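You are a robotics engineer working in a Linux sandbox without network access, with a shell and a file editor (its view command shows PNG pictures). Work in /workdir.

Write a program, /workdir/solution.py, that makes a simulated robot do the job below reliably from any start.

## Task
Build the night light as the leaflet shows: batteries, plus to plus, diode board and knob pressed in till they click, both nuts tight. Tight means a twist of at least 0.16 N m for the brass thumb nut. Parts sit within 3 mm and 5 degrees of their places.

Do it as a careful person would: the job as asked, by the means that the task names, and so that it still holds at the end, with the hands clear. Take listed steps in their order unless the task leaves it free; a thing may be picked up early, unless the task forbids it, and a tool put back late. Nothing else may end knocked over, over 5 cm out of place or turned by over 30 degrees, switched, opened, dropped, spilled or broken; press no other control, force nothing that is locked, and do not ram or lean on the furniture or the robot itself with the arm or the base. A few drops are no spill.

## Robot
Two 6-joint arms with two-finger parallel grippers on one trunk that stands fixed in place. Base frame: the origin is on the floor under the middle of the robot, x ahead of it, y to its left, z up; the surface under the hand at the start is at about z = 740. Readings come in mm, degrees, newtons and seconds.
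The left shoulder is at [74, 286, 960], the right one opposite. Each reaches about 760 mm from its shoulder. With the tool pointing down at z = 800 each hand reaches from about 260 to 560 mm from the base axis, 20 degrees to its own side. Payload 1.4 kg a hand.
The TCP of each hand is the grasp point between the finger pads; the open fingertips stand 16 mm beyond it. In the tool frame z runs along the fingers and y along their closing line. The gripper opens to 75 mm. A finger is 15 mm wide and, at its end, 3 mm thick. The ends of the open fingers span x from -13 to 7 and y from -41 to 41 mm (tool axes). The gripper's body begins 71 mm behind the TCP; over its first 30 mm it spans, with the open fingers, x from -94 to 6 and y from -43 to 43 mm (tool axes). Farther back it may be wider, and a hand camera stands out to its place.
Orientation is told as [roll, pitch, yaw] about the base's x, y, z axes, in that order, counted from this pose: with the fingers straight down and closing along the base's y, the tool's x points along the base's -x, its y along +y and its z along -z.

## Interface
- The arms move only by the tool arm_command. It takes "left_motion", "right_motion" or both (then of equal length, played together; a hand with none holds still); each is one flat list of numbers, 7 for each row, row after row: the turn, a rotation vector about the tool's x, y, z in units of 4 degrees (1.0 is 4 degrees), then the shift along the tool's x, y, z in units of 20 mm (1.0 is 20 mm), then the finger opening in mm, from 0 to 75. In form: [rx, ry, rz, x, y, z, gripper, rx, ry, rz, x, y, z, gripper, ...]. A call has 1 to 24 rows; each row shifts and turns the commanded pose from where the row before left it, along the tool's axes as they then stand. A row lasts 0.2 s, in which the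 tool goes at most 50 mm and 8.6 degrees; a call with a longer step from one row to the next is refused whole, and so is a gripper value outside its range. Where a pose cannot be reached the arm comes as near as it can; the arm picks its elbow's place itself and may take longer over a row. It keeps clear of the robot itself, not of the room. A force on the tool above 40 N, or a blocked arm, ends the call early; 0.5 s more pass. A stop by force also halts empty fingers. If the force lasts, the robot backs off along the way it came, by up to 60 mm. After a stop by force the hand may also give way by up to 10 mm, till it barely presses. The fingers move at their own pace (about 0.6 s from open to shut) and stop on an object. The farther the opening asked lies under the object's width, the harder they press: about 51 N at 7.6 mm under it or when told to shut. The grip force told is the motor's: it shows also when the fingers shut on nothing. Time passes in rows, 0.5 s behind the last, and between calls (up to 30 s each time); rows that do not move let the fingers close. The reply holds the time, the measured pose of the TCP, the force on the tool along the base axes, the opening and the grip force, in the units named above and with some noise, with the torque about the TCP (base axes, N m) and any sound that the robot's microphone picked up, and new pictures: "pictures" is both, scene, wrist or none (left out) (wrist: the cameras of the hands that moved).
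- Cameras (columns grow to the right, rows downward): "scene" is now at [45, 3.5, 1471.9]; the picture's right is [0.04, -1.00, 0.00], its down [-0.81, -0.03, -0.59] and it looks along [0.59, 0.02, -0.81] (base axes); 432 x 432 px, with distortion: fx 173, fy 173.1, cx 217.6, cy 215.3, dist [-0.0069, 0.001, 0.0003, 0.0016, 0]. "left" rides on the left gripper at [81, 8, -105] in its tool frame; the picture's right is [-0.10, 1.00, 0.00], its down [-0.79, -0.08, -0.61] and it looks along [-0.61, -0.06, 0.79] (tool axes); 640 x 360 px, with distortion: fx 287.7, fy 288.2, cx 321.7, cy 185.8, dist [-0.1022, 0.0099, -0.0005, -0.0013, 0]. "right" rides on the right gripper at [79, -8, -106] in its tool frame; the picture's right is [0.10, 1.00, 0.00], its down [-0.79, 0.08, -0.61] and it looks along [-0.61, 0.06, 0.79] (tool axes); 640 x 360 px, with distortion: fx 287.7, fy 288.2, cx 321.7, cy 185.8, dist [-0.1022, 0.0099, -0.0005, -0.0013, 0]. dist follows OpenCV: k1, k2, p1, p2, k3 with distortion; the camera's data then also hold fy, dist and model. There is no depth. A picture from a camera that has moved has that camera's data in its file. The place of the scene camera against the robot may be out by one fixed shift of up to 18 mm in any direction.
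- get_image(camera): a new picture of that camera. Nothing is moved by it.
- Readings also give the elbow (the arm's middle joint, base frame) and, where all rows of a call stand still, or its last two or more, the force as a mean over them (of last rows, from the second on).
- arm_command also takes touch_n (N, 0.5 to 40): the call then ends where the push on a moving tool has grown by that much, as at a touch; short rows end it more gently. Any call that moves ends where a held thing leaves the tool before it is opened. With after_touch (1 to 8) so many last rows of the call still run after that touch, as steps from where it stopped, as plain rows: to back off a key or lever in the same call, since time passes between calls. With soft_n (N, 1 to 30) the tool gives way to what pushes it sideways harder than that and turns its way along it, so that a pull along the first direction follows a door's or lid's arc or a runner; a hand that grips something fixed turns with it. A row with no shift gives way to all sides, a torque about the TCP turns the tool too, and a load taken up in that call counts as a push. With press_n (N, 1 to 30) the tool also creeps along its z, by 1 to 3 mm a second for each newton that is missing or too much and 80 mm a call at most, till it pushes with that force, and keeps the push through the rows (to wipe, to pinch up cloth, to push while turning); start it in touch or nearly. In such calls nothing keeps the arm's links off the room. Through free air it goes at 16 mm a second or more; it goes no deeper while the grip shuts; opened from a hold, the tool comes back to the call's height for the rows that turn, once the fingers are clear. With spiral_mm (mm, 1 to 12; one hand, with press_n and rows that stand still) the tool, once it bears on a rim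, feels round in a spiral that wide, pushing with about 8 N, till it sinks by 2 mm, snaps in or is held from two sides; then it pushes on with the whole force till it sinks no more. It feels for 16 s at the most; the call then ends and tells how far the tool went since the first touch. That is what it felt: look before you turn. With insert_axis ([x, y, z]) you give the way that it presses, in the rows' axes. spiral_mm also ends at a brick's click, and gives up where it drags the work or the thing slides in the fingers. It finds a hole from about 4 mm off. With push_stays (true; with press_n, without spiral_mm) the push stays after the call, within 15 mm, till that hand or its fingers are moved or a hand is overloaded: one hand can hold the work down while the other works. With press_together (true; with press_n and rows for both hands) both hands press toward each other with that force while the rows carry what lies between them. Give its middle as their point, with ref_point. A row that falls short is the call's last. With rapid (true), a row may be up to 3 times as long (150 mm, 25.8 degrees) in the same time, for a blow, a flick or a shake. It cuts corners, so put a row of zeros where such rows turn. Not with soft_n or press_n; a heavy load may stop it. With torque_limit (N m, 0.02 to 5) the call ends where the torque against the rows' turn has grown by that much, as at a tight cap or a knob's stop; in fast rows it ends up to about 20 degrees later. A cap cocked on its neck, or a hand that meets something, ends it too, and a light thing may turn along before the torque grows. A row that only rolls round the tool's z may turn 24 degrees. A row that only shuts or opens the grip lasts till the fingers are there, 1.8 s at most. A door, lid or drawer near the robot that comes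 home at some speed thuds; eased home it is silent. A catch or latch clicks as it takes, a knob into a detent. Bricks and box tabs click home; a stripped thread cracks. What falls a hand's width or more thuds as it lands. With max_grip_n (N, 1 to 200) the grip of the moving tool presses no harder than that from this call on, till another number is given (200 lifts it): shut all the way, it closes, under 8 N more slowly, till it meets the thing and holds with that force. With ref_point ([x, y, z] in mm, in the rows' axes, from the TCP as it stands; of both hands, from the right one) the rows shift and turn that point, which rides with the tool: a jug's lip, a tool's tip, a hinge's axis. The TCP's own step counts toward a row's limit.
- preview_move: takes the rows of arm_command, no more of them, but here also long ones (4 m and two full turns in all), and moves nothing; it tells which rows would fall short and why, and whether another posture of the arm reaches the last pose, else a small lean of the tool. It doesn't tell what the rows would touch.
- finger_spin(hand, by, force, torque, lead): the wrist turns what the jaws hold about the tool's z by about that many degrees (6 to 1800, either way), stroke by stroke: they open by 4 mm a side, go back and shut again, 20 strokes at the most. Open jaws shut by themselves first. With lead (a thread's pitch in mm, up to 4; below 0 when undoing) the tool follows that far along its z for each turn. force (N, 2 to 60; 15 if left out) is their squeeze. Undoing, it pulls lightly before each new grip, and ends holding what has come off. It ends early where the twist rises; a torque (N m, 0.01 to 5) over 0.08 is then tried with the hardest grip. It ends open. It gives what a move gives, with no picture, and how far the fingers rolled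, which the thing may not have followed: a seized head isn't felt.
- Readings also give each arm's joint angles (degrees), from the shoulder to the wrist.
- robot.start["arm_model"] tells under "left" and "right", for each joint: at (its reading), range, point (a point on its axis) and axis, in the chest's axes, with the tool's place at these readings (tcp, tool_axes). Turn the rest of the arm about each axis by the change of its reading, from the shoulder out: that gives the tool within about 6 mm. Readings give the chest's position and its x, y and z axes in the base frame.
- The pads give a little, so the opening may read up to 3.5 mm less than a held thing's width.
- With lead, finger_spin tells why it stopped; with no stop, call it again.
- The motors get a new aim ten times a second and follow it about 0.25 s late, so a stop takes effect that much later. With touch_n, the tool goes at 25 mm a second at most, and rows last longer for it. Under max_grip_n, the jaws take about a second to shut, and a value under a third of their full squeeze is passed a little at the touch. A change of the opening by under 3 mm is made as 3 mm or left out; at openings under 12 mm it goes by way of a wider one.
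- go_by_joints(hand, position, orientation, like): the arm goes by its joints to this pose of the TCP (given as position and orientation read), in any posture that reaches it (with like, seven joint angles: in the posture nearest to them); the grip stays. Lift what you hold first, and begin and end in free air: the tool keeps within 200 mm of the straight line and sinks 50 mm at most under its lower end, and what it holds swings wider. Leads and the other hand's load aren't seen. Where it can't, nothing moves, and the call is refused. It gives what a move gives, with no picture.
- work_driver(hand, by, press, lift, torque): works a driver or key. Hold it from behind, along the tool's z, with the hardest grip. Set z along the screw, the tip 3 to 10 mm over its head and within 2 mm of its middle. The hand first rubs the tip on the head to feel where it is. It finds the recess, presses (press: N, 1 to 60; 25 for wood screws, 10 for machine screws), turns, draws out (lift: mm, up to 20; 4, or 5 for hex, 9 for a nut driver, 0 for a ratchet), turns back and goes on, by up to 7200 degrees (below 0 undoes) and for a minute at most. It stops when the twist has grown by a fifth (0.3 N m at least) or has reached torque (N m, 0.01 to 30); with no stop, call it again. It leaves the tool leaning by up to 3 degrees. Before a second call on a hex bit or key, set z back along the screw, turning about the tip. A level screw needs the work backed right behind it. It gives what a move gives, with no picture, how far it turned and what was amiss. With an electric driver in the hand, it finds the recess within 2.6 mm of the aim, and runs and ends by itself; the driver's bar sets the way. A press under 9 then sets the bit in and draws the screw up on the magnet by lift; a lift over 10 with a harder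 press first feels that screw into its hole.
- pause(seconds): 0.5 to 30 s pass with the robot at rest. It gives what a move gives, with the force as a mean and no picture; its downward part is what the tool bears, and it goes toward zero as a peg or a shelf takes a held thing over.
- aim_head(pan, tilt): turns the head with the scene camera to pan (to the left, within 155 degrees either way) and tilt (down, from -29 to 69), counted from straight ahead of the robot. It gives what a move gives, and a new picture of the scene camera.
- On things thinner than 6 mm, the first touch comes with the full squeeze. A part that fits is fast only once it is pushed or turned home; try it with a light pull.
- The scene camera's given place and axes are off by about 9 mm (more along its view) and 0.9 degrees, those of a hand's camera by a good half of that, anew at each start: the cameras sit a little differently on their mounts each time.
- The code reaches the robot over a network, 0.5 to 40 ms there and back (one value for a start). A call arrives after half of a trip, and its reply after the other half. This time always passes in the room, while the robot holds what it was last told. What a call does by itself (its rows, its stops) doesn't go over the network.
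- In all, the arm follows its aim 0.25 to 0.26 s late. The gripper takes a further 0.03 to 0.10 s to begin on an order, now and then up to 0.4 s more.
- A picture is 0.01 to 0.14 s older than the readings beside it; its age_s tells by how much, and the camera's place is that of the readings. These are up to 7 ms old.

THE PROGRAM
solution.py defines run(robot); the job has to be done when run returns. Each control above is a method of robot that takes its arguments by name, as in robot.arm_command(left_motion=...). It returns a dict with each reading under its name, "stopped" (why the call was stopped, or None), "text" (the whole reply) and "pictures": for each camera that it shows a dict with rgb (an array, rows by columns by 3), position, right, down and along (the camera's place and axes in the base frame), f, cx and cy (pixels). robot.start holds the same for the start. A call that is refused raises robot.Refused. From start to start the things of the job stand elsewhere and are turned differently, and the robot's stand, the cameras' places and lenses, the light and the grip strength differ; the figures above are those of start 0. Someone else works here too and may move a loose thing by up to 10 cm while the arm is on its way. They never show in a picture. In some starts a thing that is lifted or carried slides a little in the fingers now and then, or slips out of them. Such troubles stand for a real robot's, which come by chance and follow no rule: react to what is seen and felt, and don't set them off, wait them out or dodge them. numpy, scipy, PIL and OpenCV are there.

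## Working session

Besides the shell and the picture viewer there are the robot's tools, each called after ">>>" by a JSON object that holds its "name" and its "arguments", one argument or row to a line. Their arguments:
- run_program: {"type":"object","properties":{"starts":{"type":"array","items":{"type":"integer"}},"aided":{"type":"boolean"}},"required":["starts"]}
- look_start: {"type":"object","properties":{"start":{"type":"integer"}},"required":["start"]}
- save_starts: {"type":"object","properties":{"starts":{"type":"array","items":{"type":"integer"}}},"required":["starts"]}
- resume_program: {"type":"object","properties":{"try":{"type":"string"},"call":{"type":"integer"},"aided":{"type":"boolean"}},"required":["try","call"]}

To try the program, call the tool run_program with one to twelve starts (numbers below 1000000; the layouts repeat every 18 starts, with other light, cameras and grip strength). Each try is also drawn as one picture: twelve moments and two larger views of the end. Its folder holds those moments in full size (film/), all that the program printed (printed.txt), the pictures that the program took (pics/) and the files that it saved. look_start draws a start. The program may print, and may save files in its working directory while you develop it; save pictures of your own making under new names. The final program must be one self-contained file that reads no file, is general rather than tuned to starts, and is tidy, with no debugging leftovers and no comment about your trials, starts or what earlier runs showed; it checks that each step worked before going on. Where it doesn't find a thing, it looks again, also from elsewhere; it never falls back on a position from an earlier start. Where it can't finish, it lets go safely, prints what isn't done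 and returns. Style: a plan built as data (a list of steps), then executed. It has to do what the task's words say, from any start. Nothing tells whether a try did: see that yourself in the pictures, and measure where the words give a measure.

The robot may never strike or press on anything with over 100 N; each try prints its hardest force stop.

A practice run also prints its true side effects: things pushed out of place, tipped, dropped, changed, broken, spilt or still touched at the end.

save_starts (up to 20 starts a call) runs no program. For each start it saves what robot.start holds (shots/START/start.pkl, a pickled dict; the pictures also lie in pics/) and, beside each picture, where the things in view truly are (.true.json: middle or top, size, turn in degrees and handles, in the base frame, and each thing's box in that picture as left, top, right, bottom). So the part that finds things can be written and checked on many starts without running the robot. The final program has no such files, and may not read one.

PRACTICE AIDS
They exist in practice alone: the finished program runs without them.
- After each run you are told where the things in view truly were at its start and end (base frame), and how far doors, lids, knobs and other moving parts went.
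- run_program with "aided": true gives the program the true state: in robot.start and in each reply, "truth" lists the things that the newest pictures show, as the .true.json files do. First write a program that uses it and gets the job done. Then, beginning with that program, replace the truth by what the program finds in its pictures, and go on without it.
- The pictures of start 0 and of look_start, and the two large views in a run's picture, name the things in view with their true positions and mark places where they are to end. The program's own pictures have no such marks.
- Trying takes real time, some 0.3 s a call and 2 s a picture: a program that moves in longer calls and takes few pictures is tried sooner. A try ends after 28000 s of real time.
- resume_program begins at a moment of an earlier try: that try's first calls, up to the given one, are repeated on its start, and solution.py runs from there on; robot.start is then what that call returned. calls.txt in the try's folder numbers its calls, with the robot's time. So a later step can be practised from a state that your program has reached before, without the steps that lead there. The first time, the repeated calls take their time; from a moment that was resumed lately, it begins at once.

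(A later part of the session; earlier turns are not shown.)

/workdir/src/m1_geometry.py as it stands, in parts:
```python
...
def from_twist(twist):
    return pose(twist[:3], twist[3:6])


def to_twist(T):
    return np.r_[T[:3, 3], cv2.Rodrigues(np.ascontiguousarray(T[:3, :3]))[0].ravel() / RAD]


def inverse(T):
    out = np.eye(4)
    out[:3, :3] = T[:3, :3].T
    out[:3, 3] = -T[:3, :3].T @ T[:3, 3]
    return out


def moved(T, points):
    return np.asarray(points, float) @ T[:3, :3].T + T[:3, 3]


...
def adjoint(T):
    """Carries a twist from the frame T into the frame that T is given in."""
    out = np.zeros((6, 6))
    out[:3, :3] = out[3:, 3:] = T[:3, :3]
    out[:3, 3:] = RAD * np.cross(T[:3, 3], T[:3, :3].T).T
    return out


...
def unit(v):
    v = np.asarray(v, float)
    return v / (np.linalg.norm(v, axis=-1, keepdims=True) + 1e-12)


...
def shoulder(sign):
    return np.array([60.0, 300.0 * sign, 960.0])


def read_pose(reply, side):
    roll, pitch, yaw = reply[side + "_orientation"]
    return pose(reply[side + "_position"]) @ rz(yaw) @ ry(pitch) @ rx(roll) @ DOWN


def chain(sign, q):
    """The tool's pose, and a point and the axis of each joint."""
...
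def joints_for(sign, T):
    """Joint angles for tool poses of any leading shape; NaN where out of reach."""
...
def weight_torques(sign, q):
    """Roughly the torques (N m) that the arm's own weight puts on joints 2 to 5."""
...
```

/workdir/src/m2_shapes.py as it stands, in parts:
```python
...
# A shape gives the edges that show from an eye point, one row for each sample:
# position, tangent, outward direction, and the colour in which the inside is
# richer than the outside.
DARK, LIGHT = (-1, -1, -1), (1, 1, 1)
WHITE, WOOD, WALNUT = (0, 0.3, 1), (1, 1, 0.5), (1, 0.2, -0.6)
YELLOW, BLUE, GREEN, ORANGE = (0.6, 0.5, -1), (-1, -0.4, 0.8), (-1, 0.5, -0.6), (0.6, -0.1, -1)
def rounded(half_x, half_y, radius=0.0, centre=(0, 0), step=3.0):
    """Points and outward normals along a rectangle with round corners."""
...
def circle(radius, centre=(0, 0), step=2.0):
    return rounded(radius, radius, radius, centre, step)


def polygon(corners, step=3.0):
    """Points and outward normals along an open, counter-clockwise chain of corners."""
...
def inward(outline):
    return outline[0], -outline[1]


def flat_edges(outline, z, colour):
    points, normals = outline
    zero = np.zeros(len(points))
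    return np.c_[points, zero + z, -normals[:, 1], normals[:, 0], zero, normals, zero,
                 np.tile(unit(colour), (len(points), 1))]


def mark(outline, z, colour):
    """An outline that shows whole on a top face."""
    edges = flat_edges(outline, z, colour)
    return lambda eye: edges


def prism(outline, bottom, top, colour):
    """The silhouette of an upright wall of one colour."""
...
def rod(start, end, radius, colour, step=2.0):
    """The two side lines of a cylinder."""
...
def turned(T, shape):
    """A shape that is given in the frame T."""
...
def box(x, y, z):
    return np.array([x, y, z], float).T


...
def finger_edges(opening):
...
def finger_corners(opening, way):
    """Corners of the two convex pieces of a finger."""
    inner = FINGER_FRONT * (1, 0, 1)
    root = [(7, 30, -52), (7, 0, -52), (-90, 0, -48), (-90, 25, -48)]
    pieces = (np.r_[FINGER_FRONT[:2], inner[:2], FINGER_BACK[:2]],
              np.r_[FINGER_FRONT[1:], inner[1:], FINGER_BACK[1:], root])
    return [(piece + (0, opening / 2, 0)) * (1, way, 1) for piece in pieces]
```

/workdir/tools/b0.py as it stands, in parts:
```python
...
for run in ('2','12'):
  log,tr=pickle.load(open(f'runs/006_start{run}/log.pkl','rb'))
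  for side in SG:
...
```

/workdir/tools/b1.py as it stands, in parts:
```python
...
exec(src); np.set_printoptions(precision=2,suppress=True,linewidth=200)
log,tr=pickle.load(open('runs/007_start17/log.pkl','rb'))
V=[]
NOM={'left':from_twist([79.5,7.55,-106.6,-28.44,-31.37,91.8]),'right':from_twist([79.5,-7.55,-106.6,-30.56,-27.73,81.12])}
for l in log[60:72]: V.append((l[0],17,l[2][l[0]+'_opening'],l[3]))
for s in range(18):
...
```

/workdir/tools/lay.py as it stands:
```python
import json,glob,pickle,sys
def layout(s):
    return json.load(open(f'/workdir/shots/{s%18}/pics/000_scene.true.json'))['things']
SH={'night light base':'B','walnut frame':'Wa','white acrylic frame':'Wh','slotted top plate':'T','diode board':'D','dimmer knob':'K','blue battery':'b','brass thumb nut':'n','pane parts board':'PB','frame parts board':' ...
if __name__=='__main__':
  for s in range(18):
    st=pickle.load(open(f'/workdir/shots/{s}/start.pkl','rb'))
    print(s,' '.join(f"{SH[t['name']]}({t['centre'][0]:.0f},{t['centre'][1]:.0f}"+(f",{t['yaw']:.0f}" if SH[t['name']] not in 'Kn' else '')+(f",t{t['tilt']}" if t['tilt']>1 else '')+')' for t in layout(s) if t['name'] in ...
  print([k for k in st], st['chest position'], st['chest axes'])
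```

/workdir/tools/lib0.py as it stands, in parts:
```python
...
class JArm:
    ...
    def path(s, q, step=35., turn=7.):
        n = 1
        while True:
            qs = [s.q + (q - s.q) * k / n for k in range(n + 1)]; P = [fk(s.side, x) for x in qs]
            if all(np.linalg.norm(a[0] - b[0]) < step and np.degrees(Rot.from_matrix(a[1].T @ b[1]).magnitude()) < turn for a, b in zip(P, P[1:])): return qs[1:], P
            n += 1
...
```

View /workdir/view/a.png

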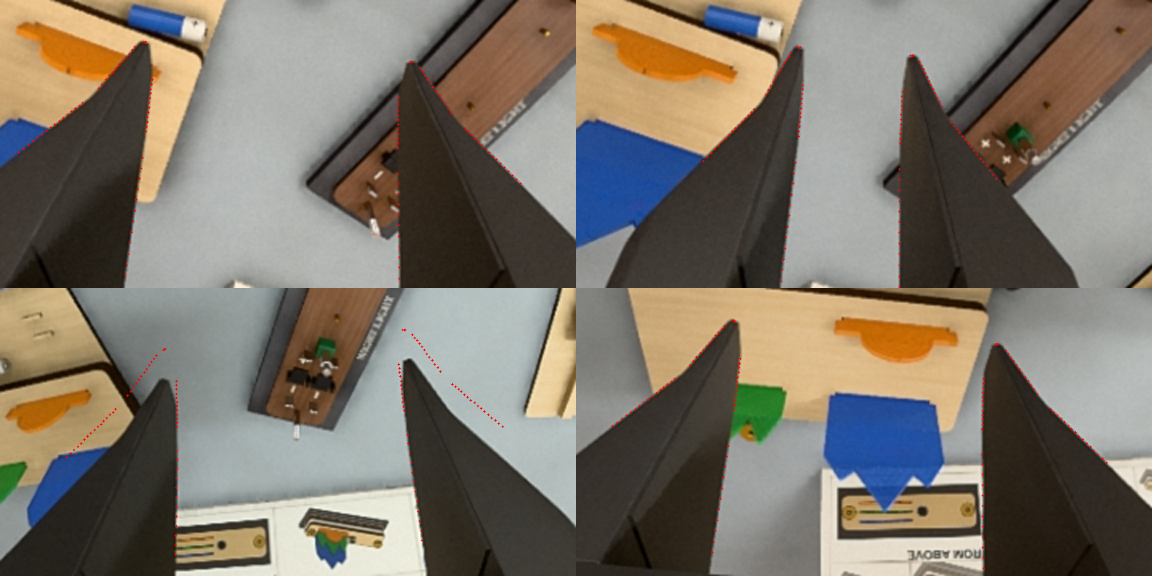

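```bash
cd /workdir; sed -i 's/@FRONT@/[(6.7, 2.8, 15.8), (7.0, 7.4, -11.4), (8.6, 16.0, -36.5)]/; s/@BACK@/[(-3.9, 0.2, 16.6), (-17.7, 0.2, 1.1), (-46.8, 2.0, -32.0)]/' src/m2_shapes.py
cat > src/m3_parts.py <<'E'


# ------------------------------------------------------------------- parts
# Every part has its origin in the middle of its underside, with x along its
# length; a battery has it in its centre, with x toward the plus end.

FEET = 4.0
SLATE_TOP, DECK, LAYER = 7.65, 14.55, 10.0
POST_X, POST_TOP, SHAFT_X, SHAFT_TOP = 104.0, 52.0, -24.0, 55.0
SLOT_X, SLOT_PITCH = 41.0, 16.0


class Kind:
    """What one sort of thing looks like, and the boxes that it fills."""

    def __init__(self, name, shapes, solids, spins=None):
        self.name, self.shapes, self.solids, self.spins = name, shapes, np.array(solids), spins

    def edges(self, eye):
        return np.concatenate([shape(eye) for shape in self.shapes])


def base_kind():
    shapes = [mark(rounded(117, 29, 8), DECK, WALNUT), prism(rounded(125, 45.2), 0, SLATE_TOP, DARK),
              prism(rounded(7, 7, 0, (SHAFT_X, 0), 2), DECK, 27, GREEN)]
    solids = [box((-125, 125), (-45, 45), (-FEET, SLATE_TOP)), box((-117, 117), (-29, 29), (SLATE_TOP, DECK)),
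              box((-31, -17), (-7, 7), (DECK, 27)), box((-28, -20), (-4, 4), (27, SHAFT_TOP))]
    solids += [box((x - 3, x + 3), (-3, 3), (DECK, POST_TOP)) for x in (-POST_X, POST_X)]
    solids += [box((x - 1, x + 1), (-17, 17), (DECK, 28.5)) for x in (-88.5, -35)]
    solids += [box((-70, -54), (-20, 20), (DECK, 26))]
    return Kind("base", shapes, solids)


def frame_solids():
    return ([box((-92, 92), ys, (0, LAYER)) for ys in ((-29, -22.5), (22.5, 29))]
            + [box(xs, (-29, 29), (0, LAYER)) for xs in ((-117, -92), (92, 117))])


def post_holes():
    return [mark(circle(3.3, (x, 0), 1.5), LAYER, DARK) for x in (-POST_X, POST_X)]


def frame_kind(name, face, whole):
    rims = (rounded(117, 29, 8), inward(rounded(92, 22.5)))
    shapes = [prism(rim, 0, LAYER, whole) for rim in rims]
    if face:
        shapes += [mark(rim, LAYER, face) for rim in rims]
    return Kind(name, shapes + post_holes(), frame_solids())


def top_kind():
    slots = [mark(rounded(40, 2.15, 0, (SLOT_X, y), 2.5), LAYER, DARK) for y in (-SLOT_PITCH, 0, SLOT_PITCH)]
    shapes = [mark(rounded(117, 29, 8), LAYER, WOOD), mark(circle(4.4, (SHAFT_X, 0), 1.5), LAYER, DARK)]
    return Kind("top plate", shapes + slots + post_holes(), [box((-117, 117), (-29, 29), (0, LAYER))])


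def diode_kind():
    lamps = [mark(rounded(2.25, 2.25, 0, (x, y), 4), 10, YELLOW)
             for x in (-32, -16, 0, 16, 32) for y in (-16, 0, 16)]
    return Kind("diode board", lamps + [prism(rounded(48, 21, 3), 0, 9, WHITE)], [box((-48, 48), (-21, 21), (0, 9))])


def battery_kind():
    lying = ry(90)

    def rim(x, colour, way, on_skyline):
        """The arc of the mantle at x, with the colour on its side against the way."""
        ring = flat_edges(circle(7, step=1.5), 0, colour)
        radial = ring[:, 6:9] @ lying[:3, :3].T
        edges = np.c_[radial * 7 + (x, 0, 0), np.cross((1, 0, 0), radial), np.tile((way, 0, 0), (len(ring), 1)), ring[:, 9:]]

        def seen(eye):
            facing = (unit(eye - edges[:, :3]) * radial).sum(1)
            if on_skyline and (eye[0] - x) * way > 0:
                return np.c_[edges[:, :6], radial, edges[:, 9:]][facing < -0.35]
            return edges[facing > 0.35]
        return seen
    shapes = [rod((-24, 0, 0), (10, 0, 0), 7, BLUE), rod((13, 0, 0), (23, 0, 0), 7, WHITE),
              rim(-25, BLUE, -1, True), rim(11.5, BLUE, 1, False), rim(24, WHITE, 1, True)]
    return Kind("battery", shapes, [box((-25, 25), (-7, 7), (-7, 7))], spins=0)


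def round_kind(name, radius, height, colour, extra=()):
    shapes = [prism(circle(radius, step=1.5), 0, height, colour),
              rod((0, 0, 1), (0, 0, height - 1), radius, colour), *extra]
    return Kind(name, shapes, [box((-radius, radius), (-radius, radius), (0, height))], spins=2)


def pane_kind(name, colour, half_outline):
    """A pane stands in its x-z plane; the outline runs up its +x side from the shoulder."""
    corners = half_outline + [(-x, z) for x, z in half_outline[-2::-1]]
    upright = rx(90)
    height = half_outline[-1][1]
    shapes = [turned(upright, prism(polygon(corners), -2, 2, colour))]
    flank = half_outline[1][1]
    return Kind(name, shapes, [box((-39, 39), (-2, 2), (0, 18)), box((-46, 46), (-2, 2), (18, flank)),
                               box((-33, 33), (-2, 2), (flank, height - 18)), box((-14, 14), (-2, 2), (height - 18, height))])


BASE, TOP, DIODE, BATTERY = base_kind(), top_kind(), diode_kind(), battery_kind()
WALNUT_FRAME = frame_kind("walnut frame", WALNUT, DARK)
WHITE_FRAME = frame_kind("white frame", None, WHITE)
NUT = round_kind("nut", 12, 14, YELLOW, [mark(circle(3.2, step=1.0), 14, DARK)])
KNOB = round_kind("knob", 10, 15, DARK)
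SUN = [(26 * np.cos(a * RAD), 33 + 26 * np.sin(a * RAD)) for a in range(0, 91, 10)]
ORANGE_PANE = pane_kind("orange pane", ORANGE, [(46, 18), (46, 33)] + SUN)
GREEN_PANE = pane_kind("green pane", GREEN, [(46, 18), (46, 48), (32, 78), (21, 55), (0, 94)])
BLUE_PANE = pane_kind("blue pane", BLUE, [(46, 18), (46, 83), (31, 105), (21, 97), (0, 128)])
E
cat > src/m4_belief.py <<'E'


# ------------------------------------------------------------------ belief

class Belief:
    """Error-state Kalman filter. Its members own a slice of the state each."""

    SIZE = 200

    def __init__(self):
        self.P = np.zeros((self.SIZE, self.SIZE))
        self.members, self.used = [], 0

    def enrol(self, member, count):
        self.members.append(member)
        self.used += count
        return slice(self.used - count, self.used)

    def reset(self, slot, covariance):
        self.P[slot, :] = self.P[:, slot] = 0
        self.P[slot, slot] = covariance

    def absorb(self, linearise, information, gradient):
        """Takes in a quadratic cost on a deviation; linearise() gives the deviation and its Jacobian."""
        total = np.zeros(self.SIZE)
        for _ in range(3):
            deviation, A = linearise()
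            gain = self.P @ A.T @ np.linalg.inv(np.eye(len(A)) + information @ A @ self.P @ A.T)
            step = -gain @ (gradient + information @ (deviation - A @ total)) - total
            total += step
            for member in self.members:
                member.correct(step[member.slot])
        self.P -= gain @ information @ A @ self.P
        self.P = (self.P + self.P.T) / 2


class Thing:
    """A thing whose pose is known relative to its holder: an arm, another thing or the room."""

    def __init__(self, belief, kind):
        self.belief, self.kind, self.name = belief, kind, kind.name
        self.holder, self.local, self.known = None, np.eye(4), False
        self.slot = belief.enrol(self, 6)

    @property
    def pose(self):
        return self.local if self.holder is None else self.holder.pose @ self.local

    @property
    def position(self):
        return self.pose[:3, 3]

    def correct(self, step):
        self.local = self.local @ from_twist(step)

    def twists(self):
        """How the state's errors move the thing in the room."""
        out = np.zeros((6, Belief.SIZE)) if self.holder is None else self.holder.twists()
        out[:, self.slot] += adjoint(self.pose)
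        return out

    def noise(self, sigma, frame):
        A = adjoint(inverse(self.pose) @ (pose(self.position) if frame is None else frame)) * sigma
        if self.kind.spins is not None:
            A[3 + self.kind.spins] = 0
        return A @ A.T

    def put(self, T, sigma, holder=None, frame=None):
        """Sets the pose, with errors sigma in the given frame (the room's axes by default)."""
        self.holder, self.known = holder, True
        self.local = T if holder is None else inverse(holder.pose) @ T
        self.belief.reset(self.slot, self.noise(sigma, frame))

    def loosen(self, sigma, frame=None):
        self.belief.P[self.slot, self.slot] += self.noise(sigma, frame)

    def doubt(self, reference):
        """Standard errors of the pose relative to a reference, in the thing's own axes."""
        A = adjoint(inverse(self.pose)) @ (self.twists() - reference.twists())
        return np.sqrt(np.maximum(np.diag(A @ self.belief.P @ A.T), 0))


def camera_pose(picture):
    left, _, right = np.linalg.svd(np.array([picture[k] for k in ("right", "down", "along")]).T)
    T = pose(picture["position"])
    T[:3, :3] = left @ right
    return T


class ArmModel:
    """Where an arm's tool and camera truly are, given the motors' readings."""

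    OFFSET, SAG, MOUNT, LENS, SLACK = slice(0, 6), slice(6, 10), slice(10, 16), slice(16, 19), slice(19, 25)
    SLACK_SIGMA = np.array([0.13, 0.08, 0.1, 0.13, 0.13, 0.13])
    BACKLASH = np.array([0.22, 0.07, 0.05, 0.09, 0.12, 0.09])

    def __init__(self, belief, side, reply, picture):
        self.belief, self.side, self.sign = belief, side, 1 if side == "left" else -1
        self.slot = belief.enrol(self, 25)
        self.errors = np.zeros(25)
        self.errors[self.SAG] = 0.06, 0.3, 0.5, 0.6
        belief.reset(self.slot, np.diag(np.r_[[2.0] * 6, 0.05, 0.15, 0.3, 0.3, 3, 3, 7, 0.5, 0.5, 0.5,
                                              1.2, 2.5, 2.5, self.SLACK_SIGMA] ** 2))
        self.mount = inverse(read_pose(reply, side)) @ camera_pose(picture)
        self.motors = joints_for(self.sign, read_pose(reply, side))
        self.lag, self.opening = np.zeros(6), reply[side + "_opening"]

    def correct(self, step):
        self.errors += step

    def bias(self, motors):
        """True joint angles less the motors' angles, apart from the backlash."""
        out = self.errors[self.OFFSET] + self.errors[self.SLACK]
        out[1:5] += self.errors[self.SAG] * weight_torques(self.sign, motors)
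        return out

    @property
    def joints(self):
        return self.motors + self.bias(self.motors) - self.BACKLASH * self.lag

    @property
    def pose(self):
        return chain(self.sign, self.joints)[0]

    @property
    def eye(self):
        """The camera's pose in the tool's frame."""
        return self.mount @ from_twist(self.errors[self.MOUNT])

    @property
    def camera(self):
        return self.pose @ self.eye

    @property
    def lens(self):
        return self.errors[self.LENS]

    def twists(self):
        _, points, axes = chain(self.sign, self.joints)
        screws = np.c_[RAD * np.cross(points, axes), axes].T
        out = np.zeros((6, Belief.SIZE))
        own = out[:, self.slot]
        own[:, self.OFFSET] = own[:, self.SLACK] = screws
        own[:, self.SAG] = screws[:, 1:5] * weight_torques(self.sign, self.motors)
        return out

    def camera_twists(self):
        """How the state's errors move the camera and change its lens."""
        out = np.r_[self.twists(), np.zeros((3, Belief.SIZE))]
        own = out[:, self.slot]
        own[:6, self.MOUNT] = adjoint(self.camera)
        own[6:, self.LENS] = np.eye(3)
        return out

    def take_reading(self, reply, command=None):
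        """Follows the motors; the play in a joint is partly drawn anew when it moves."""
        motors = joints_for(self.sign, read_pose(reply, self.side))
        travel = abs(motors - self.motors)
        self.lag = np.clip(self.lag + np.where(travel > 0.08, motors - self.motors, 0) / 0.2, -1, 1)
        if command is not None:
            self.lag = np.where(travel > 1, np.clip((command - motors) * 2, -1, 1), self.lag)
        keep = np.exp(-travel.max() / 25) * np.where(travel > 0.08, 0.9, 0.99)
        index = np.arange(Belief.SIZE)[self.slot][self.SLACK]
        self.errors[self.SLACK] *= keep
        P = self.belief.P
        P[index, :] *= keep[:, None]
        P[:, index] *= keep
        P[index, index] += (1 - keep ** 2) * self.SLACK_SIGMA ** 2
        self.motors, self.opening = motors, reply[self.side + "_opening"]


# ------------------------------------------------------------------ vision

def sample(image, pixels, how=cv2.INTER_LINEAR):
    pixels = np.asarray(pixels, np.float32)
    flat = pixels.reshape(-1, pixels.shape[-2], 2)
    return cv2.remap(image, flat, None, how).reshape(pixels.shape[:-1] + image.shape[2:])


def hidden(points, eye, T, solids):
    """Which points lie behind boxes, given in the frame T, as seen from the eye."""
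    back = inverse(T)
    start = moved(back, points)[:, None]
    ray = moved(back, eye) - start
    ray = np.where(abs(ray) < 1e-9, 1e-9, ray)
    a, b = (solids[:, 0] + 0.4 - start) / ray, (solids[:, 1] - 0.4 - start) / ray
    enter, leave = np.minimum(a, b).max(2), np.maximum(a, b).min(2)
    return ((enter < leave) & (leave > 0.02) & (enter < 1)).any(1)


class Fingers:
    """An arm's fingers, as a thing of exactly known pose."""

    name = "fingers"

    def __init__(self, arm):
        edges = finger_edges(arm.opening)
        self.kind = Kind("fingers", [lambda eye: edges], [])
        self.pose_of, self.twists = (lambda: arm.pose), arm.twists

    @property
    def pose(self):
        return self.pose_of()


class View:
    """One picture. It is valid until its camera moves."""

    def __init__(self, source, picture, things):
        self.source, self.picture, self.things = source, picture, things
        self.rgb = picture["rgb"]
        smooth = cv2.GaussianBlur(self.rgb.astype(np.float32), (0, 0), 0.8)
        self.slopes = [cv2.Sobel(smooth, cv2.CV_32F, dx, 1 - dx, scale=1 / 8) for dx in (1, 0)]
        self.draw_mask()

    def draw_mask(self):
        """Marks the pixels that show the room rather than the gripper."""
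        self.free = np.ones(self.rgb.shape[:2], np.uint8)
        if isinstance(self.source, ArmModel):
            body = np.array([(x, y, -52) for x in (-98, 7) for y in (-50, 0, 50)] + [(7, -50, -70), (7, 50, -70)])
            for corners in [body] + [c for way in (1, -1) for c in finger_corners(self.source.opening, way)]:
                pixels = self.project(moved(inverse(self.source.eye), corners))
                cv2.fillConvexPoly(self.free, cv2.convexHull(pixels.round().astype(np.int32)), 0)
            self.free[-60:] = 0
            self.free = cv2.erode(self.free, np.ones((9, 9)))

    def project(self, points, lens_change=0):
        """Pixels of points in the camera's frame."""
        zoom, right, down = self.source.lens + lens_change
        p = self.picture
        k1, k2, p1, p2, k3 = p["dist"]
        depth = np.maximum(points[..., 2], 0.45 * np.hypot(points[..., 0], points[..., 1]) + 1)
        x, y = points[..., 0] / depth, points[..., 1] / depth
        r = x * x + y * y
        bend = 1 + r * (k1 + r * (k2 + r * k3))
        return np.stack([p["f"] * (1 + zoom / 100) * (x * bend + 2 * p1 * x * y + p2 * (r + 2 * x * x)) + p["cx"] + right,
                         p["fy"] * (1 + zoom / 100) * (y * bend + 2 * p2 * x * y + p1 * (r + 2 * y * y)) + p["cy"] + down], -1)

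    def pixels(self, points):
        return self.project(moved(inverse(self.source.camera), points))

    def shows(self, pixels, margin=4):
        return ((pixels > margin) & (pixels < np.array(self.free.shape[::-1]) - 1 - margin)).all(-1)

    def open_to(self, points, but=None):
        """Which points of the room are in plain sight."""
        pixels = self.pixels(points)
        good = self.shows(pixels)
        good[good] = self.free[tuple(pixels[good].round().astype(int).T[::-1])] > 0
        eye = self.source.camera[:3, 3]
        for other in self.things:
            if other.known and other is not but and good.any():
                good[good] = ~hidden(points[good], eye, other.pose, other.kind.solids)
        return good

    def visible_edges(self, thing, relative):
        eye = inverse(relative)[:3, 3]
        edges = thing.kind.edges(eye)
        if not isinstance(thing, Fingers):
            edges = edges[self.open_to(moved(self.source.camera @ relative, edges[:, :3]), but=thing)]
            edges = edges[~hidden(edges[:, :3], eye, np.eye(4), thing.kind.solids * 1.0)]
        return edges

    def outline(self, edges, relative, lens_change):
        """Pixels of edge samples and their outward normals in the picture."""
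        here, ahead, outside = (self.project(moved(relative, edges[:, :3] + 0.05 * step), lens_change)
                                for step in (0, edges[:, 3:6], edges[:, 6:9]))
        normals = unit((ahead - here)[:, ::-1] * (1, -1))
        return here, normals * np.where((normals * (outside - here)).sum(1) < 0, -1, 1)[:, None]

    def contrast(self, pixels, normals, colours, how=cv2.INTER_LINEAR):
        """How steeply the colours fall off along the normals."""
        return -sum((sample(slope, pixels, how) * colours).sum(-1) * normals[..., k] for k, slope in enumerate(self.slopes))

    def slide(self, pixels, normals, colours, reach, swing):
        """Shifts and turns an outline in the picture to where it meets the most contrast."""
        pick = slice(None, None, 1 + len(pixels) // 120)
        centre = pixels.mean(0)
        radius = np.linalg.norm(pixels - centre, axis=1).max()
        steps = np.arange(-int(reach / 2), int(reach / 2) + 1) * 2.0
        shifts = np.stack(np.meshgrid(steps, steps), -1).reshape(-1, 1, 2)
        best, count = (-np.inf, pixels), min(6, int(swing * RAD * radius / 3))
        for angle in np.arange(-count, count + 1) * swing / max(count, 1):
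            placed = (pixels - centre) @ rz(angle)[:2, :2].T + centre
            score = np.clip(self.contrast(placed[pick] + shifts, normals[pick], colours[pick]), -3, 7).mean(1)
            score -= 0.3 * ((shifts ** 2).sum((1, 2)) / reach ** 2 + (angle / swing) ** 2)
            if score.max() > best[0]:
                best = score.max(), placed + shifts[score.argmax()]
        return best[1]

    def snap(self, pixels, normals, colours, reach):
        """The nearest strong edge along each normal, and its strength."""
        offsets = np.arange(-reach - 0.5, reach + 0.6, 0.5)
        slope = self.contrast(pixels[:, None] + normals[:, None] * offsets[:, None],
                              normals[:, None], colours[:, None], cv2.INTER_CUBIC)
        before, mid, after = slope[:, :-2], slope[:, 1:-1], slope[:, 2:]
        peaks = np.where((mid >= before) & (mid > after), mid, 0) * np.exp(-0.5 * (offsets[1:-1] / reach) ** 2)
        k = np.arange(len(pixels)), peaks.argmax(1)
        offset = offsets[1:-1][k[1]] + 0.25 * (before[k] - after[k]) / np.minimum(before[k] - 2 * mid[k] + after[k], -1e-6)
        return pixels + normals * np.clip(offset, -reach - 1, reach + 1)[:, None], peaks[k]

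    def relation(self, thing):
        """The thing's pose in the camera, and how the state's errors change it and the lens."""
        A = self.source.camera_twists()
        A[:6] = adjoint(inverse(thing.pose)) @ (thing.twists() - A[:6])
        return inverse(self.source.camera) @ thing.pose, A

    def fit(self, thing):
        """Fits a thing's edges near where it is believed to be; None if too little of it shows."""
        start, A = self.relation(thing)
        prior = 2 * A @ self.source.belief.P @ A.T
        edges = self.visible_edges(thing, start)
        if len(edges) < 14:
            return None

        def distances(change, points, targets, normals):
            def across(c):
                return ((self.project(moved(start @ from_twist(c), points), c[6:]) - targets) * normals).sum(1)
            errors = across(change)
            return errors, np.array([(across(change + 1e-3 * e) - errors) / 1e-3 for e in np.eye(9)]).T

        change = np.zeros(9)
        pixels, normals = self.outline(edges, start, 0)
        J = distances(change, edges[:, :3], pixels, normals)[1]
        spread = 2.2 * np.sqrt(((J @ prior) * J).sum(1).max())
        reaches = [r for r in (7, 4.5) if r < spread] + [3, 2]
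        if spread > 6:
            reaches.insert(0, None)
        for reach in reaches:
            relative = start @ from_twist(change)
            edges = self.visible_edges(thing, relative)
            if len(edges) < 14:
                return None
            pixels, normals = self.outline(edges, relative, change[6:])
            if reach is None:
                swing = min(12.0, 2 * np.sqrt(np.diag(prior)[3:6].max())) + 0.1
                targets, trust = self.slide(pixels, normals, edges[:, 9:], min(spread, 50), swing), np.ones(len(edges))
            else:
                targets, strength = self.snap(pixels, normals, edges[:, 9:], reach)
                trust = np.where(strength > 1.5, np.minimum(strength / 6, 1), 0)
            scale = 0.15 * (reach or 40) + 0.1
            for _ in range(3):
                errors, J = distances(change, edges[:, :3], targets, normals)
                weights = trust / (1 + (errors / scale) ** 2) / (0.3 ** 2 * max(1, len(edges) / 40))
                information, gradient = J.T @ (J * weights[:, None]), J.T @ (weights * errors)
                step = -prior @ np.linalg.solve(np.eye(9) + information @ prior, gradient - information @ change) - change
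                change, gradient = change + step, gradient + information @ step
        matched = (trust > 0) & (abs(errors + J @ step) < 0.8)
        return Fit(start @ from_twist(change), self.source.lens + change[6:], information, gradient,
                   matched.mean(), matched.sum(), np.sqrt(max(-change @ gradient, 0)))

    def track(self, thing, least=0.45):
        """Corrects the belief by this picture. True if the thing is there, False if not, None if out of sight."""
        found = self.fit(thing)
        if found is None:
            return None
        if found.share < least or found.surprise > 5:
            return False
        self.accept(thing, found)
        return True

    def accept(self, thing, found):
        def linearise():
            relative, A = self.relation(thing)
            return np.r_[to_twist(inverse(found.relative) @ relative), self.source.lens - found.lens], A
        self.source.belief.absorb(linearise, found.information, found.gradient)


class Fit:
    """The outcome of fitting an edge model: the pose in the camera and the cost around it."""

    def __init__(self, relative, lens, information, gradient, share, count, surprise):
        self.relative, self.lens, self.information, self.gradient = relative, lens, information, gradient
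        self.share, self.count, self.surprise = share, count, surprise
E
cat > tools/core.py <<'E'
import glob,pickle,sys,time,json
sys.path.insert(0,'/workdir/tools')
for _f in sorted(glob.glob('/workdir/src/m[0-9]*.py')): exec(compile(open(_f).read(),_f,'exec'))
np.set_printoptions(precision=2,suppress=True,linewidth=200)
def save(fn,rgb): cv2.imwrite(fn,np.ascontiguousarray(rgb[...,::-1]))
def grid(ims,cols):
    h=max(i.shape[0] for i in ims); w=max(i.shape[1] for i in ims); M=np.zeros(((len(ims)+cols-1)//cols*h,cols*w,3),np.uint8)
    for k,i in enumerate(ims): M[(k//cols)*h:(k//cols)*h+i.shape[0],(k%cols)*w:(k%cols)*w+i.shape[1]]=i
    return M
def overlay(v,things,s=2,crop=None,size=None):
    o=cv2.resize(v.rgb,None,fx=s,fy=s,interpolation=cv2.INTER_CUBIC); U=[]
    for t in things:
        rel=inverse(v.source.camera)@t.pose; e=v.visible_edges(t,rel)
        if len(e)==0: continue
        px,n=v.outline(e,rel,0); tg,st=v.snap(px,n,e[:,9:],2); ok=(st>1.5)&(abs(((tg-px)*n).sum(1))<.8); U.append(px)
        for u,k in zip(px,ok): cv2.circle(o,(int((u[0]+.5)*s),int((u[1]+.5)*s)),1 if s>1.6 else 0,(0,255,0) if k else (255,0,0),-1)
    if size and U:
        c=(np.concatenate(U).min(0)+np.concatenate(U).max(0))/2*s; x0=int(np.clip(c[0]-size[0]/2,0,o.shape[1]-size[0])); y0=int(np.clip(c[1]-size[1]/2,0,o.shape[0]-size[1])); o=o[y0:y0+size[1],x0:x0+size[0]]
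    if crop: o=o[int(crop[1]*s):int(crop[3]*s),int(crop[0]*s):int(crop[2]*s)]
    return np.ascontiguousarray(o)
E
cat > tools/b2.py <<'E'
from core import *
for run in ('2','17','12'):
    log,tr=pickle.load(open(f'runs/006_start{run}/log.pkl','rb')); b=tr['night light base']
    B=Belief(); base=Thing(B,BASE); base.put(at(*b['centre'][:2],744,b['yaw']),[10,10,.3,.05,.05,3]); arms={}
    for k,(side,q,r,im) in enumerate(log):
        if side not in arms: arms[side]=ArmModel(B,side,r,im); n=0; inn=[]
        a=arms[side]; a.take_reading(r,q); t0=time.time(); v=View(a,im,[base]); n+=1
        if n<3: f=v.fit(Fingers(a)); ok=v.track(Fingers(a)); v.draw_mask(); print('  fingers',ok,round(f.share,2),round(f.surprise,1))
        pre=inverse(a.pose)@base.pose; f=v.fit(base); ok=v.track(base); inn.append(to_twist(pre@inverse(inverse(a.pose)@base.pose)))
        if n<5 or not ok: print(run,side,n,ok,f and (round(f.share,2),f.count,round(f.surprise,1)),inn[-1],round(time.time()-t0,2))
        if n==40: print('   rms',np.sqrt((np.array(inn[10:])**2).mean(0)),'\n   ',a.errors[:19],'\n   ',np.sqrt(np.diag(B.P)[a.slot])[:19])
    print(to_twist(inverse(at(*b['centre'][:2],744,b['yaw']))@base.pose))
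E
python3 tools/b2.py
```

```text
  fingers True 0.7 1.1
2 left 1 True (np.float64(0.95), np.int64(295), np.float64(1.1)) [ 0.28  3.9  -3.91 -1.43  1.15 -3.48] 0.73
  fingers True 0.88 0.8
2 left 2 True (np.float64(0.96), np.int64(381), np.float64(3.2)) [-5.2  -4.31 -7.44  0.48 -0.95  0.63] 0.12
2 left 3 True (np.float64(0.95), np.int64(316), np.float64(2.6)) [-1.07  1.37 -1.76  0.43 -0.25  0.17] 0.04
2 left 4 True (np.float64(0.96), np.int64(371), np.float64(1.7)) [-0.58  0.19  1.02 -0.17  0.14  0.13] 0.04
   rms [0.81 0.66 0.69 0.15 0.14 0.14] 
    [-0.34 -1.01  0.6  -0.21  1.13  2.58  0.09  0.05  0.97 -0.04  0.63 -4.73 -4.38 -0.36 -0.39 -0.08 -0.17 -0.33 -1.43] 
    [1.13 0.26 0.44 0.13 0.06 0.16 0.02 0.09 0.14 0.18 0.26 0.13 0.27 0.1  0.11 0.07 0.15 0.43 0.59]
  fingers True 0.94 1.0
2 right 1 True (np.float64(0.68), np.int64(211), np.float64(3.2)) [ 9.44 14.18 -3.44 -0.34 -3.66 -4.85] 0.64
  fingers True 0.99 0.8
2 right 2 True (np.float64(0.6), np.int64(225), np.float64(3.2)) [-7.17 -3.91 -2.76  0.38 -0.6   0.34] 0.1
2 right 3 True (np.float64(0.66), np.int64(235), np.float64(1.6)) [-0.68  0.29  0.17 -0.36 -0.31 -0.1 ] 0.06
2 right 4 True (np.float64(0.65), np.int64(263), np.float64(1.7)) [-1.02  1.19  0.37  0.19 -0.31  0.08] 0.07
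2 right 16 False (np.float64(0.18), np.int64(78), np.float64(0.4)) [-0.  0.  0.  0.  0.  0.] 0.04
   rms [1.22 0.84 0.51 0.15 0.2  0.11] 
    [ 1.11 -2.    1.31 -2.59 -1.79 -5.07  0.12  0.04 -0.34  1.08 -3.64 -1.81 -2.62 -0.34 -0.35 -0.25 -0.16 -1.69  2.24] 
    [0.09 0.26 0.57 0.14 0.08 0.16 0.02 0.12 0.16 0.22 0.29 0.16 0.37 0.13 0.14 0.07 0.23 0.55 0.75]
[-23.81  -8.7   -0.06   0.07  -0.28   3.32]
  fingers True 0.83 0.9
17 left 1 True (np.float64(0.93), np.int64(377), np.float64(1.0)) [-1.87  7.17 -7.18 -2.3   1.29  0.4 ] 0.68
  fingers True 0.88 0.8
17 left 2 True (np.float64(0.96), np.int64(324), np.float64(2.7)) [-2.35  1.99 -3.57 -0.04 -1.44  0.73] 0.11
17 left 3 True (np.float64(0.96), np.int64(412), np.float64(2.3)) [-1.11  0.15 -2.99  0.42 -0.37  0.28] 0.06
17 left 4 True (np.float64(0.92), np.int64(349), np.float64(2.2)) [-1.93 -1.15 -2.54 -0.06 -0.23  0.09] 0.05
   rms [0.72 0.54 0.49 0.11 0.1  0.13] 
    [ 0.09 -0.96 -0.33 -0.17  1.34 -0.91  0.07  0.2   0.65  0.4  -0.81 -1.63  0.49 -0.07  0.15  0.51  0.16  0.22  1.13] 
    [1.03 0.26 0.51 0.12 0.06 0.15 0.02 0.1  0.13 0.2  0.23 0.13 0.29 0.1  0.1  0.07 0.17 0.41 0.58]
  fingers True 0.94 1.5
17 right 1 True (np.float64(0.96), np.int64(352), np.float64(1.6)) [ 8.93  7.38 -6.56 -3.84 -1.62 -3.54] 0.63
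  fingers True 0.95 0.4
17 right 2 True (np.float64(0.95), np.int64(316), np.float64(1.3)) [ 1.23  2.2  -0.57  0.12  0.18  0.13] 0.1
17 right 3 True (np.float64(0.96), np.int64(366), np.float64(2.2)) [ 0.02 -0.43  2.88 -0.61  0.06  0.47] 0.07
17 right 4 True (np.float64(0.97), np.int64(381), np.float64(1.2)) [-0.18 -0.99  1.25  0.41 -0.07 -0.08] 0.05
17 right 23 False (np.float64(0.32), np.int64(99), np.float64(1.5)) [0. 0. 0. 0. 0. 0.] 0.03
   rms [0.88 0.9  0.87 0.19 0.16 0.12] 
    [ 1.2   0.61 -1.15 -0.95  1.09 -2.15  0.01 -0.    0.83  0.37  3.6  -1.03  8.47 -0.4  -0.27  0.4   0.3  -1.33  1.16] 
    [0.1  0.23 0.46 0.11 0.06 0.13 0.02 0.1  0.13 0.19 0.23 0.12 0.24 0.09 0.1  0.06 0.15 0.36 0.56]
[-2.4  -5.03 -0.32  0.1  -0.32  1.23]
  fingers True 0.8 1.6
12 left 1 True (np.float64(0.93), np.int64(387), np.float64(1.8)) [-11.78   6.75 -11.19  -4.47   0.51  -2.56] 0.65
  fingers True 0.87 1.2
12 left 2 True (np.float64(0.96), np.int64(347), np.float64(3.0)) [-1.13  1.99 -4.58 -0.02 -2.39  0.9 ] 0.12
12 left 3 True (np.float64(0.97), np.int64(344), np.float64(1.4)) [-1.31  0.12 -0.63  0.29 -0.08  0.07] 0.04
12 left 4 True (np.float64(0.96), np.int64(382), np.float64(1.4)) [-0.35  0.25  1.15 -0.05  0.18  0.19] 0.05
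   rms [0.7  0.52 0.53 0.11 0.12 0.09] 
    [  0.91  -1.48   0.19  -3.01   1.87   1.12   0.09   0.07   1.05   0.32  -0.51  -1.61 -10.8    0.24  -0.19  -0.48   0.27   0.12   1.58] 
    [1.12 0.28 0.48 0.14 0.06 0.16 0.02 0.1  0.14 0.19 0.29 0.14 0.32 0.1  0.1  0.08 0.17 0.39 0.54]
  fingers True 0.99 1.8
12 right 1 True (np.float64(0.91), np.int64(351), np.float64(1.2)) [-15.44  -6.19  -8.93   2.7   -2.14  -3.1 ] 0.64
  fingers True 0.96 0.7
12 right 2 True (np.float64(0.92), np.int64(346), np.float64(2.2)) [ 2.07  1.64  0.3  -0.09  0.63 -0.18] 0.1
12 right 3 True (np.float64(0.89), np.int64(342), np.float64(1.6)) [-1.01 -0.57 -0.29  0.26 -0.13 -0.16] 0.06
12 right 4 True (np.float64(0.9), np.int64(365), np.float64(2.1)) [-0.48  2.72  1.54 -0.69 -0.14 -0.26] 0.07
   rms [0.71 0.77 0.78 0.19 0.12 0.13] 
    [ 0.01  0.45 -1.33 -0.71  1.59 -1.96  0.01  0.1   1.04  0.67  0.9  -3.13 10.82  0.32 -0.18  0.62  0.27 -1.31  1.53] 
    [0.09 0.22 0.53 0.12 0.06 0.13 0.02 0.11 0.13 0.19 0.23 0.12 0.24 0.09 0.11 0.06 0.17 0.4  0.58]
[-9.38  2.65 -0.4   0.05 -0.21 -0.56]
```

```bash
cd /workdir; sed -i 's/self.errors\[self.SAG\] = 0.06, 0.3, 0.5, 0.6/self.errors[self.SAG] = 0.07, 0.1, 0.8, 0.5/; s/0.05, 0.15, 0.3, 0.3, 3, 3, 7, 0.5, 0.5, 0.5,/0.04, 0.1, 0.25, 0.3, 3, 3, 7, 0.5, 0.5, 0.5,/; s/1.2, 2.5, 2.5, self.SLACK_SIGMA/0.4, 1.5, 1.5, self.SLACK_SIGMA/' src/m4_belief.py
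cat >> tools/core.py <<'E'
KINDS={'night light base':BASE,'walnut frame':WALNUT_FRAME,'white acrylic frame':WHITE_FRAME,'slotted top plate':TOP,'diode board':DIODE,'dimmer knob':KNOB,'blue battery':BATTERY,'brass thumb nut':NUT,'orange acrylic pane':ORANGE_PANE,'green acrylic pane':GREEN_PANE,'blue acrylic pane':BLUE_PANE}
def truth_pose(t):
    c=t['centre']; n=t['name']
    if n=='night light base': return at(c[0],c[1],744,t['yaw'])
    return at(c[0],c[1],c[2]-(0 if n=='blue battery' else t['size'][2]/2),t['yaw'])
E
cat > tools/b3.py <<'E'
from core import *
from lay import layout
log,tr=pickle.load(open('runs/007_start17/log.pkl','rb'))
B=Belief(); th=[]; arms={}
for t in layout(17):
    if t['name'] in KINDS:
        x=Thing(B,KINDS[t['name']]); T=truth_pose(t)
        if t['name'][:3]=='wal': T=at(246,474,740,-93)
        x.put(T,[2,2,1,1,1,2]); x.full=t['name']; x.T0=T; th.append(x)
off={'left':[0.09,-0.96,-0.33,-0.17,1.34,-0.91],'right':[1.2,0.61,-1.15,-0.95,1.09,-2.15]}
out=[]
for i in list(range(60,72))+list(range(60)):
    side,name,r,im=log[i]
    if side not in arms: arms[side]=ArmModel(B,side,r,im); arms[side].errors[:6]=off[side]; B.P[arms[side].slot,arms[side].slot][:6,:6]=np.eye(6)*.5
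    a=arms[side]; a.take_reading(r); v=View(a,im,th)
    if i>=60: v.track(Fingers(a)); continue
    res=[]
    for x in th:
        f=v.fit(x)
        if f is None: continue
        ok=v.track(x); res.append(f'{x.name[:6]}:{f.share:.2f}/{f.count}/{f.surprise:.0f}'+('' if ok else '!'))
    if i%2==0: print(i,name[:6],' '.join(res))
    if i%6 in (1,4): out.append(overlay(v,[x for x in th if x.full==name and np.linalg.norm(x.position-a.pose[:3,3])<(130 if 'pane' not in name else 300) or x.full==name and i<18],s=1.5 if i<18 or i>41 else 3,size=(380,260)))
for x in th: print(x.name,to_twist(inverse(x.T0)@x.pose))
save('view/a.png',grid(out,4))
E
python3 tools/b3.py
```

```text
0 walnut walnut:0.67/277/2 white :0.95/260/2 top pl:0.94/320/1
2 walnut walnut:0.51/239/5 white :0.11/21/2! top pl:0.29/116/3!
4 walnut walnut:0.35/155/3! white :0.97/69/2 top pl:0.94/276/1
6 slotte walnut:0.79/23/3 white :0.79/211/5 top pl:0.97/363/3
8 slotte walnut:0.59/37/3 white :0.70/190/5 top pl:0.89/335/3
10 slotte walnut:0.54/78/4 white :0.60/137/3 top pl:0.85/266/2
12 white  white :0.82/199/2 top pl:0.88/301/3
14 white  white :0.83/246/2 top pl:0.94/160/2
16 white  walnut:0.39/121/3! white :0.57/151/2 top pl:0.95/247/3
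18 diode  orange:0.86/25/2 diode :1.00/151/2 nut:0.84/56/2
20 diode  orange:0.95/37/4 green :0.86/74/2 diode :0.74/114/2 batter:0.77/56/2 nut:0.80/56/3
22 diode  green :0.88/36/3 blue p:1.00/31/1 diode :0.79/123/1 nut:0.96/25/4
24 dimmer base:0.93/180/6! knob:1.00/37/6! batter:0.89/57/5! batter:0.98/42/3
26 dimmer base:0.90/192/3 orange:0.76/26/2 blue p:0.97/38/5 knob:1.00/36/5 batter:0.48/36/2 batter:0.20/3/0!
28 dimmer base:0.97/94/3 knob:0.97/31/3 batter:0.60/15/2 batter:0.42/23/4!
30 blue b base:0.77/204/2 diode :0.31/21/3! knob:0.89/33/4 batter:0.62/16/2 batter:0.16/9/1! nut:0.59/41/3
32 blue b base:0.94/92/2 knob:0.69/27/4 batter:0.61/40/2 batter:0.21/11/1!
34 blue b base:0.75/85/2 blue p:1.00/19/3 knob:0.41/17/2! batter:0.23/12/2!
36 brass  diode :0.82/72/2 nut:0.79/54/4
38 brass  diode :0.82/23/1 nut:0.72/49/2
40 brass  diode :0.75/103/2 nut:0.83/52/1
42 orange base:0.40/17/1! orange:0.62/25/1 green :0.86/74/4 blue p:0.94/59/1 diode :0.68/103/3 batter:0.53/34/2
44 orange base:0.62/45/2 orange:0.62/24/3 green :0.89/49/3 blue p:0.87/67/2 diode :0.75/109/3 batter:0.47/35/2
46 orange base:0.69/236/2 walnut:0.33/228/3! white :0.70/247/1 top pl:0.78/343/2 orange:0.82/28/5 green :0.70/60/1 blue p:0.85/69/1 knob:0.55/24/2 batter:0.55/41/1 batter:0.88/60/4
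48 green  orange:0.76/25/2 green :0.89/54/3 blue p:0.91/81/3
50 green  orange:0.69/22/3 green :0.80/69/0 blue p:0.93/55/2
52 green  orange:0.72/23/3 green :0.85/73/1 blue p:0.94/63/2
54 blue a base:0.81/166/2 white :1.00/93/1 green :0.82/27/2 blue p:0.93/50/3
56 blue a base:0.90/274/3 white :0.95/18/0 top pl:0.98/131/1 orange:0.90/19/2 green :0.74/17/3 blue p:0.97/57/2 knob:0.67/30/1 batter:0.70/23/2 batter:0.52/12/4
58 blue a base:0.94/93/2 orange:0.91/32/2 green :0.85/73/2 blue p:0.88/72/2
base [-2.37 -0.63 -1.24 -0.33 -0.21  0.45]
walnut frame [-0.69  3.26  2.93  1.76 -1.04  0.47]
white frame [-0.72  0.11 -0.96  0.61 -0.15  0.73]
top plate [ 0.15  0.08 -0.8   0.4  -0.21  0.58]
orange pane [ 0.    3.99 -1.68 -1.6   0.01  0.65]
green pane [-0.6   6.14 -1.55  0.25 -0.31  0.28]
blue pane [-0.88  4.73 -0.83 -0.35 -0.06  0.51]
diode board [-0.09 -5.15  0.44 -0.23  0.09  0.16]
knob [-1.17  3.86 -2.01  4.18  2.7  -0.02]
battery [-1.8  -3.88 -0.98 -0.02 -1.21  0.05]
battery [-4.94 -0.4  -2.35  0.01 -3.77  3.39]
nut [-4.47 -0.83 -0.9  -3.87 -0.86  0.02]
nut [ 0.89 -6.43 -1.39  0.71  0.52  0.01]
```

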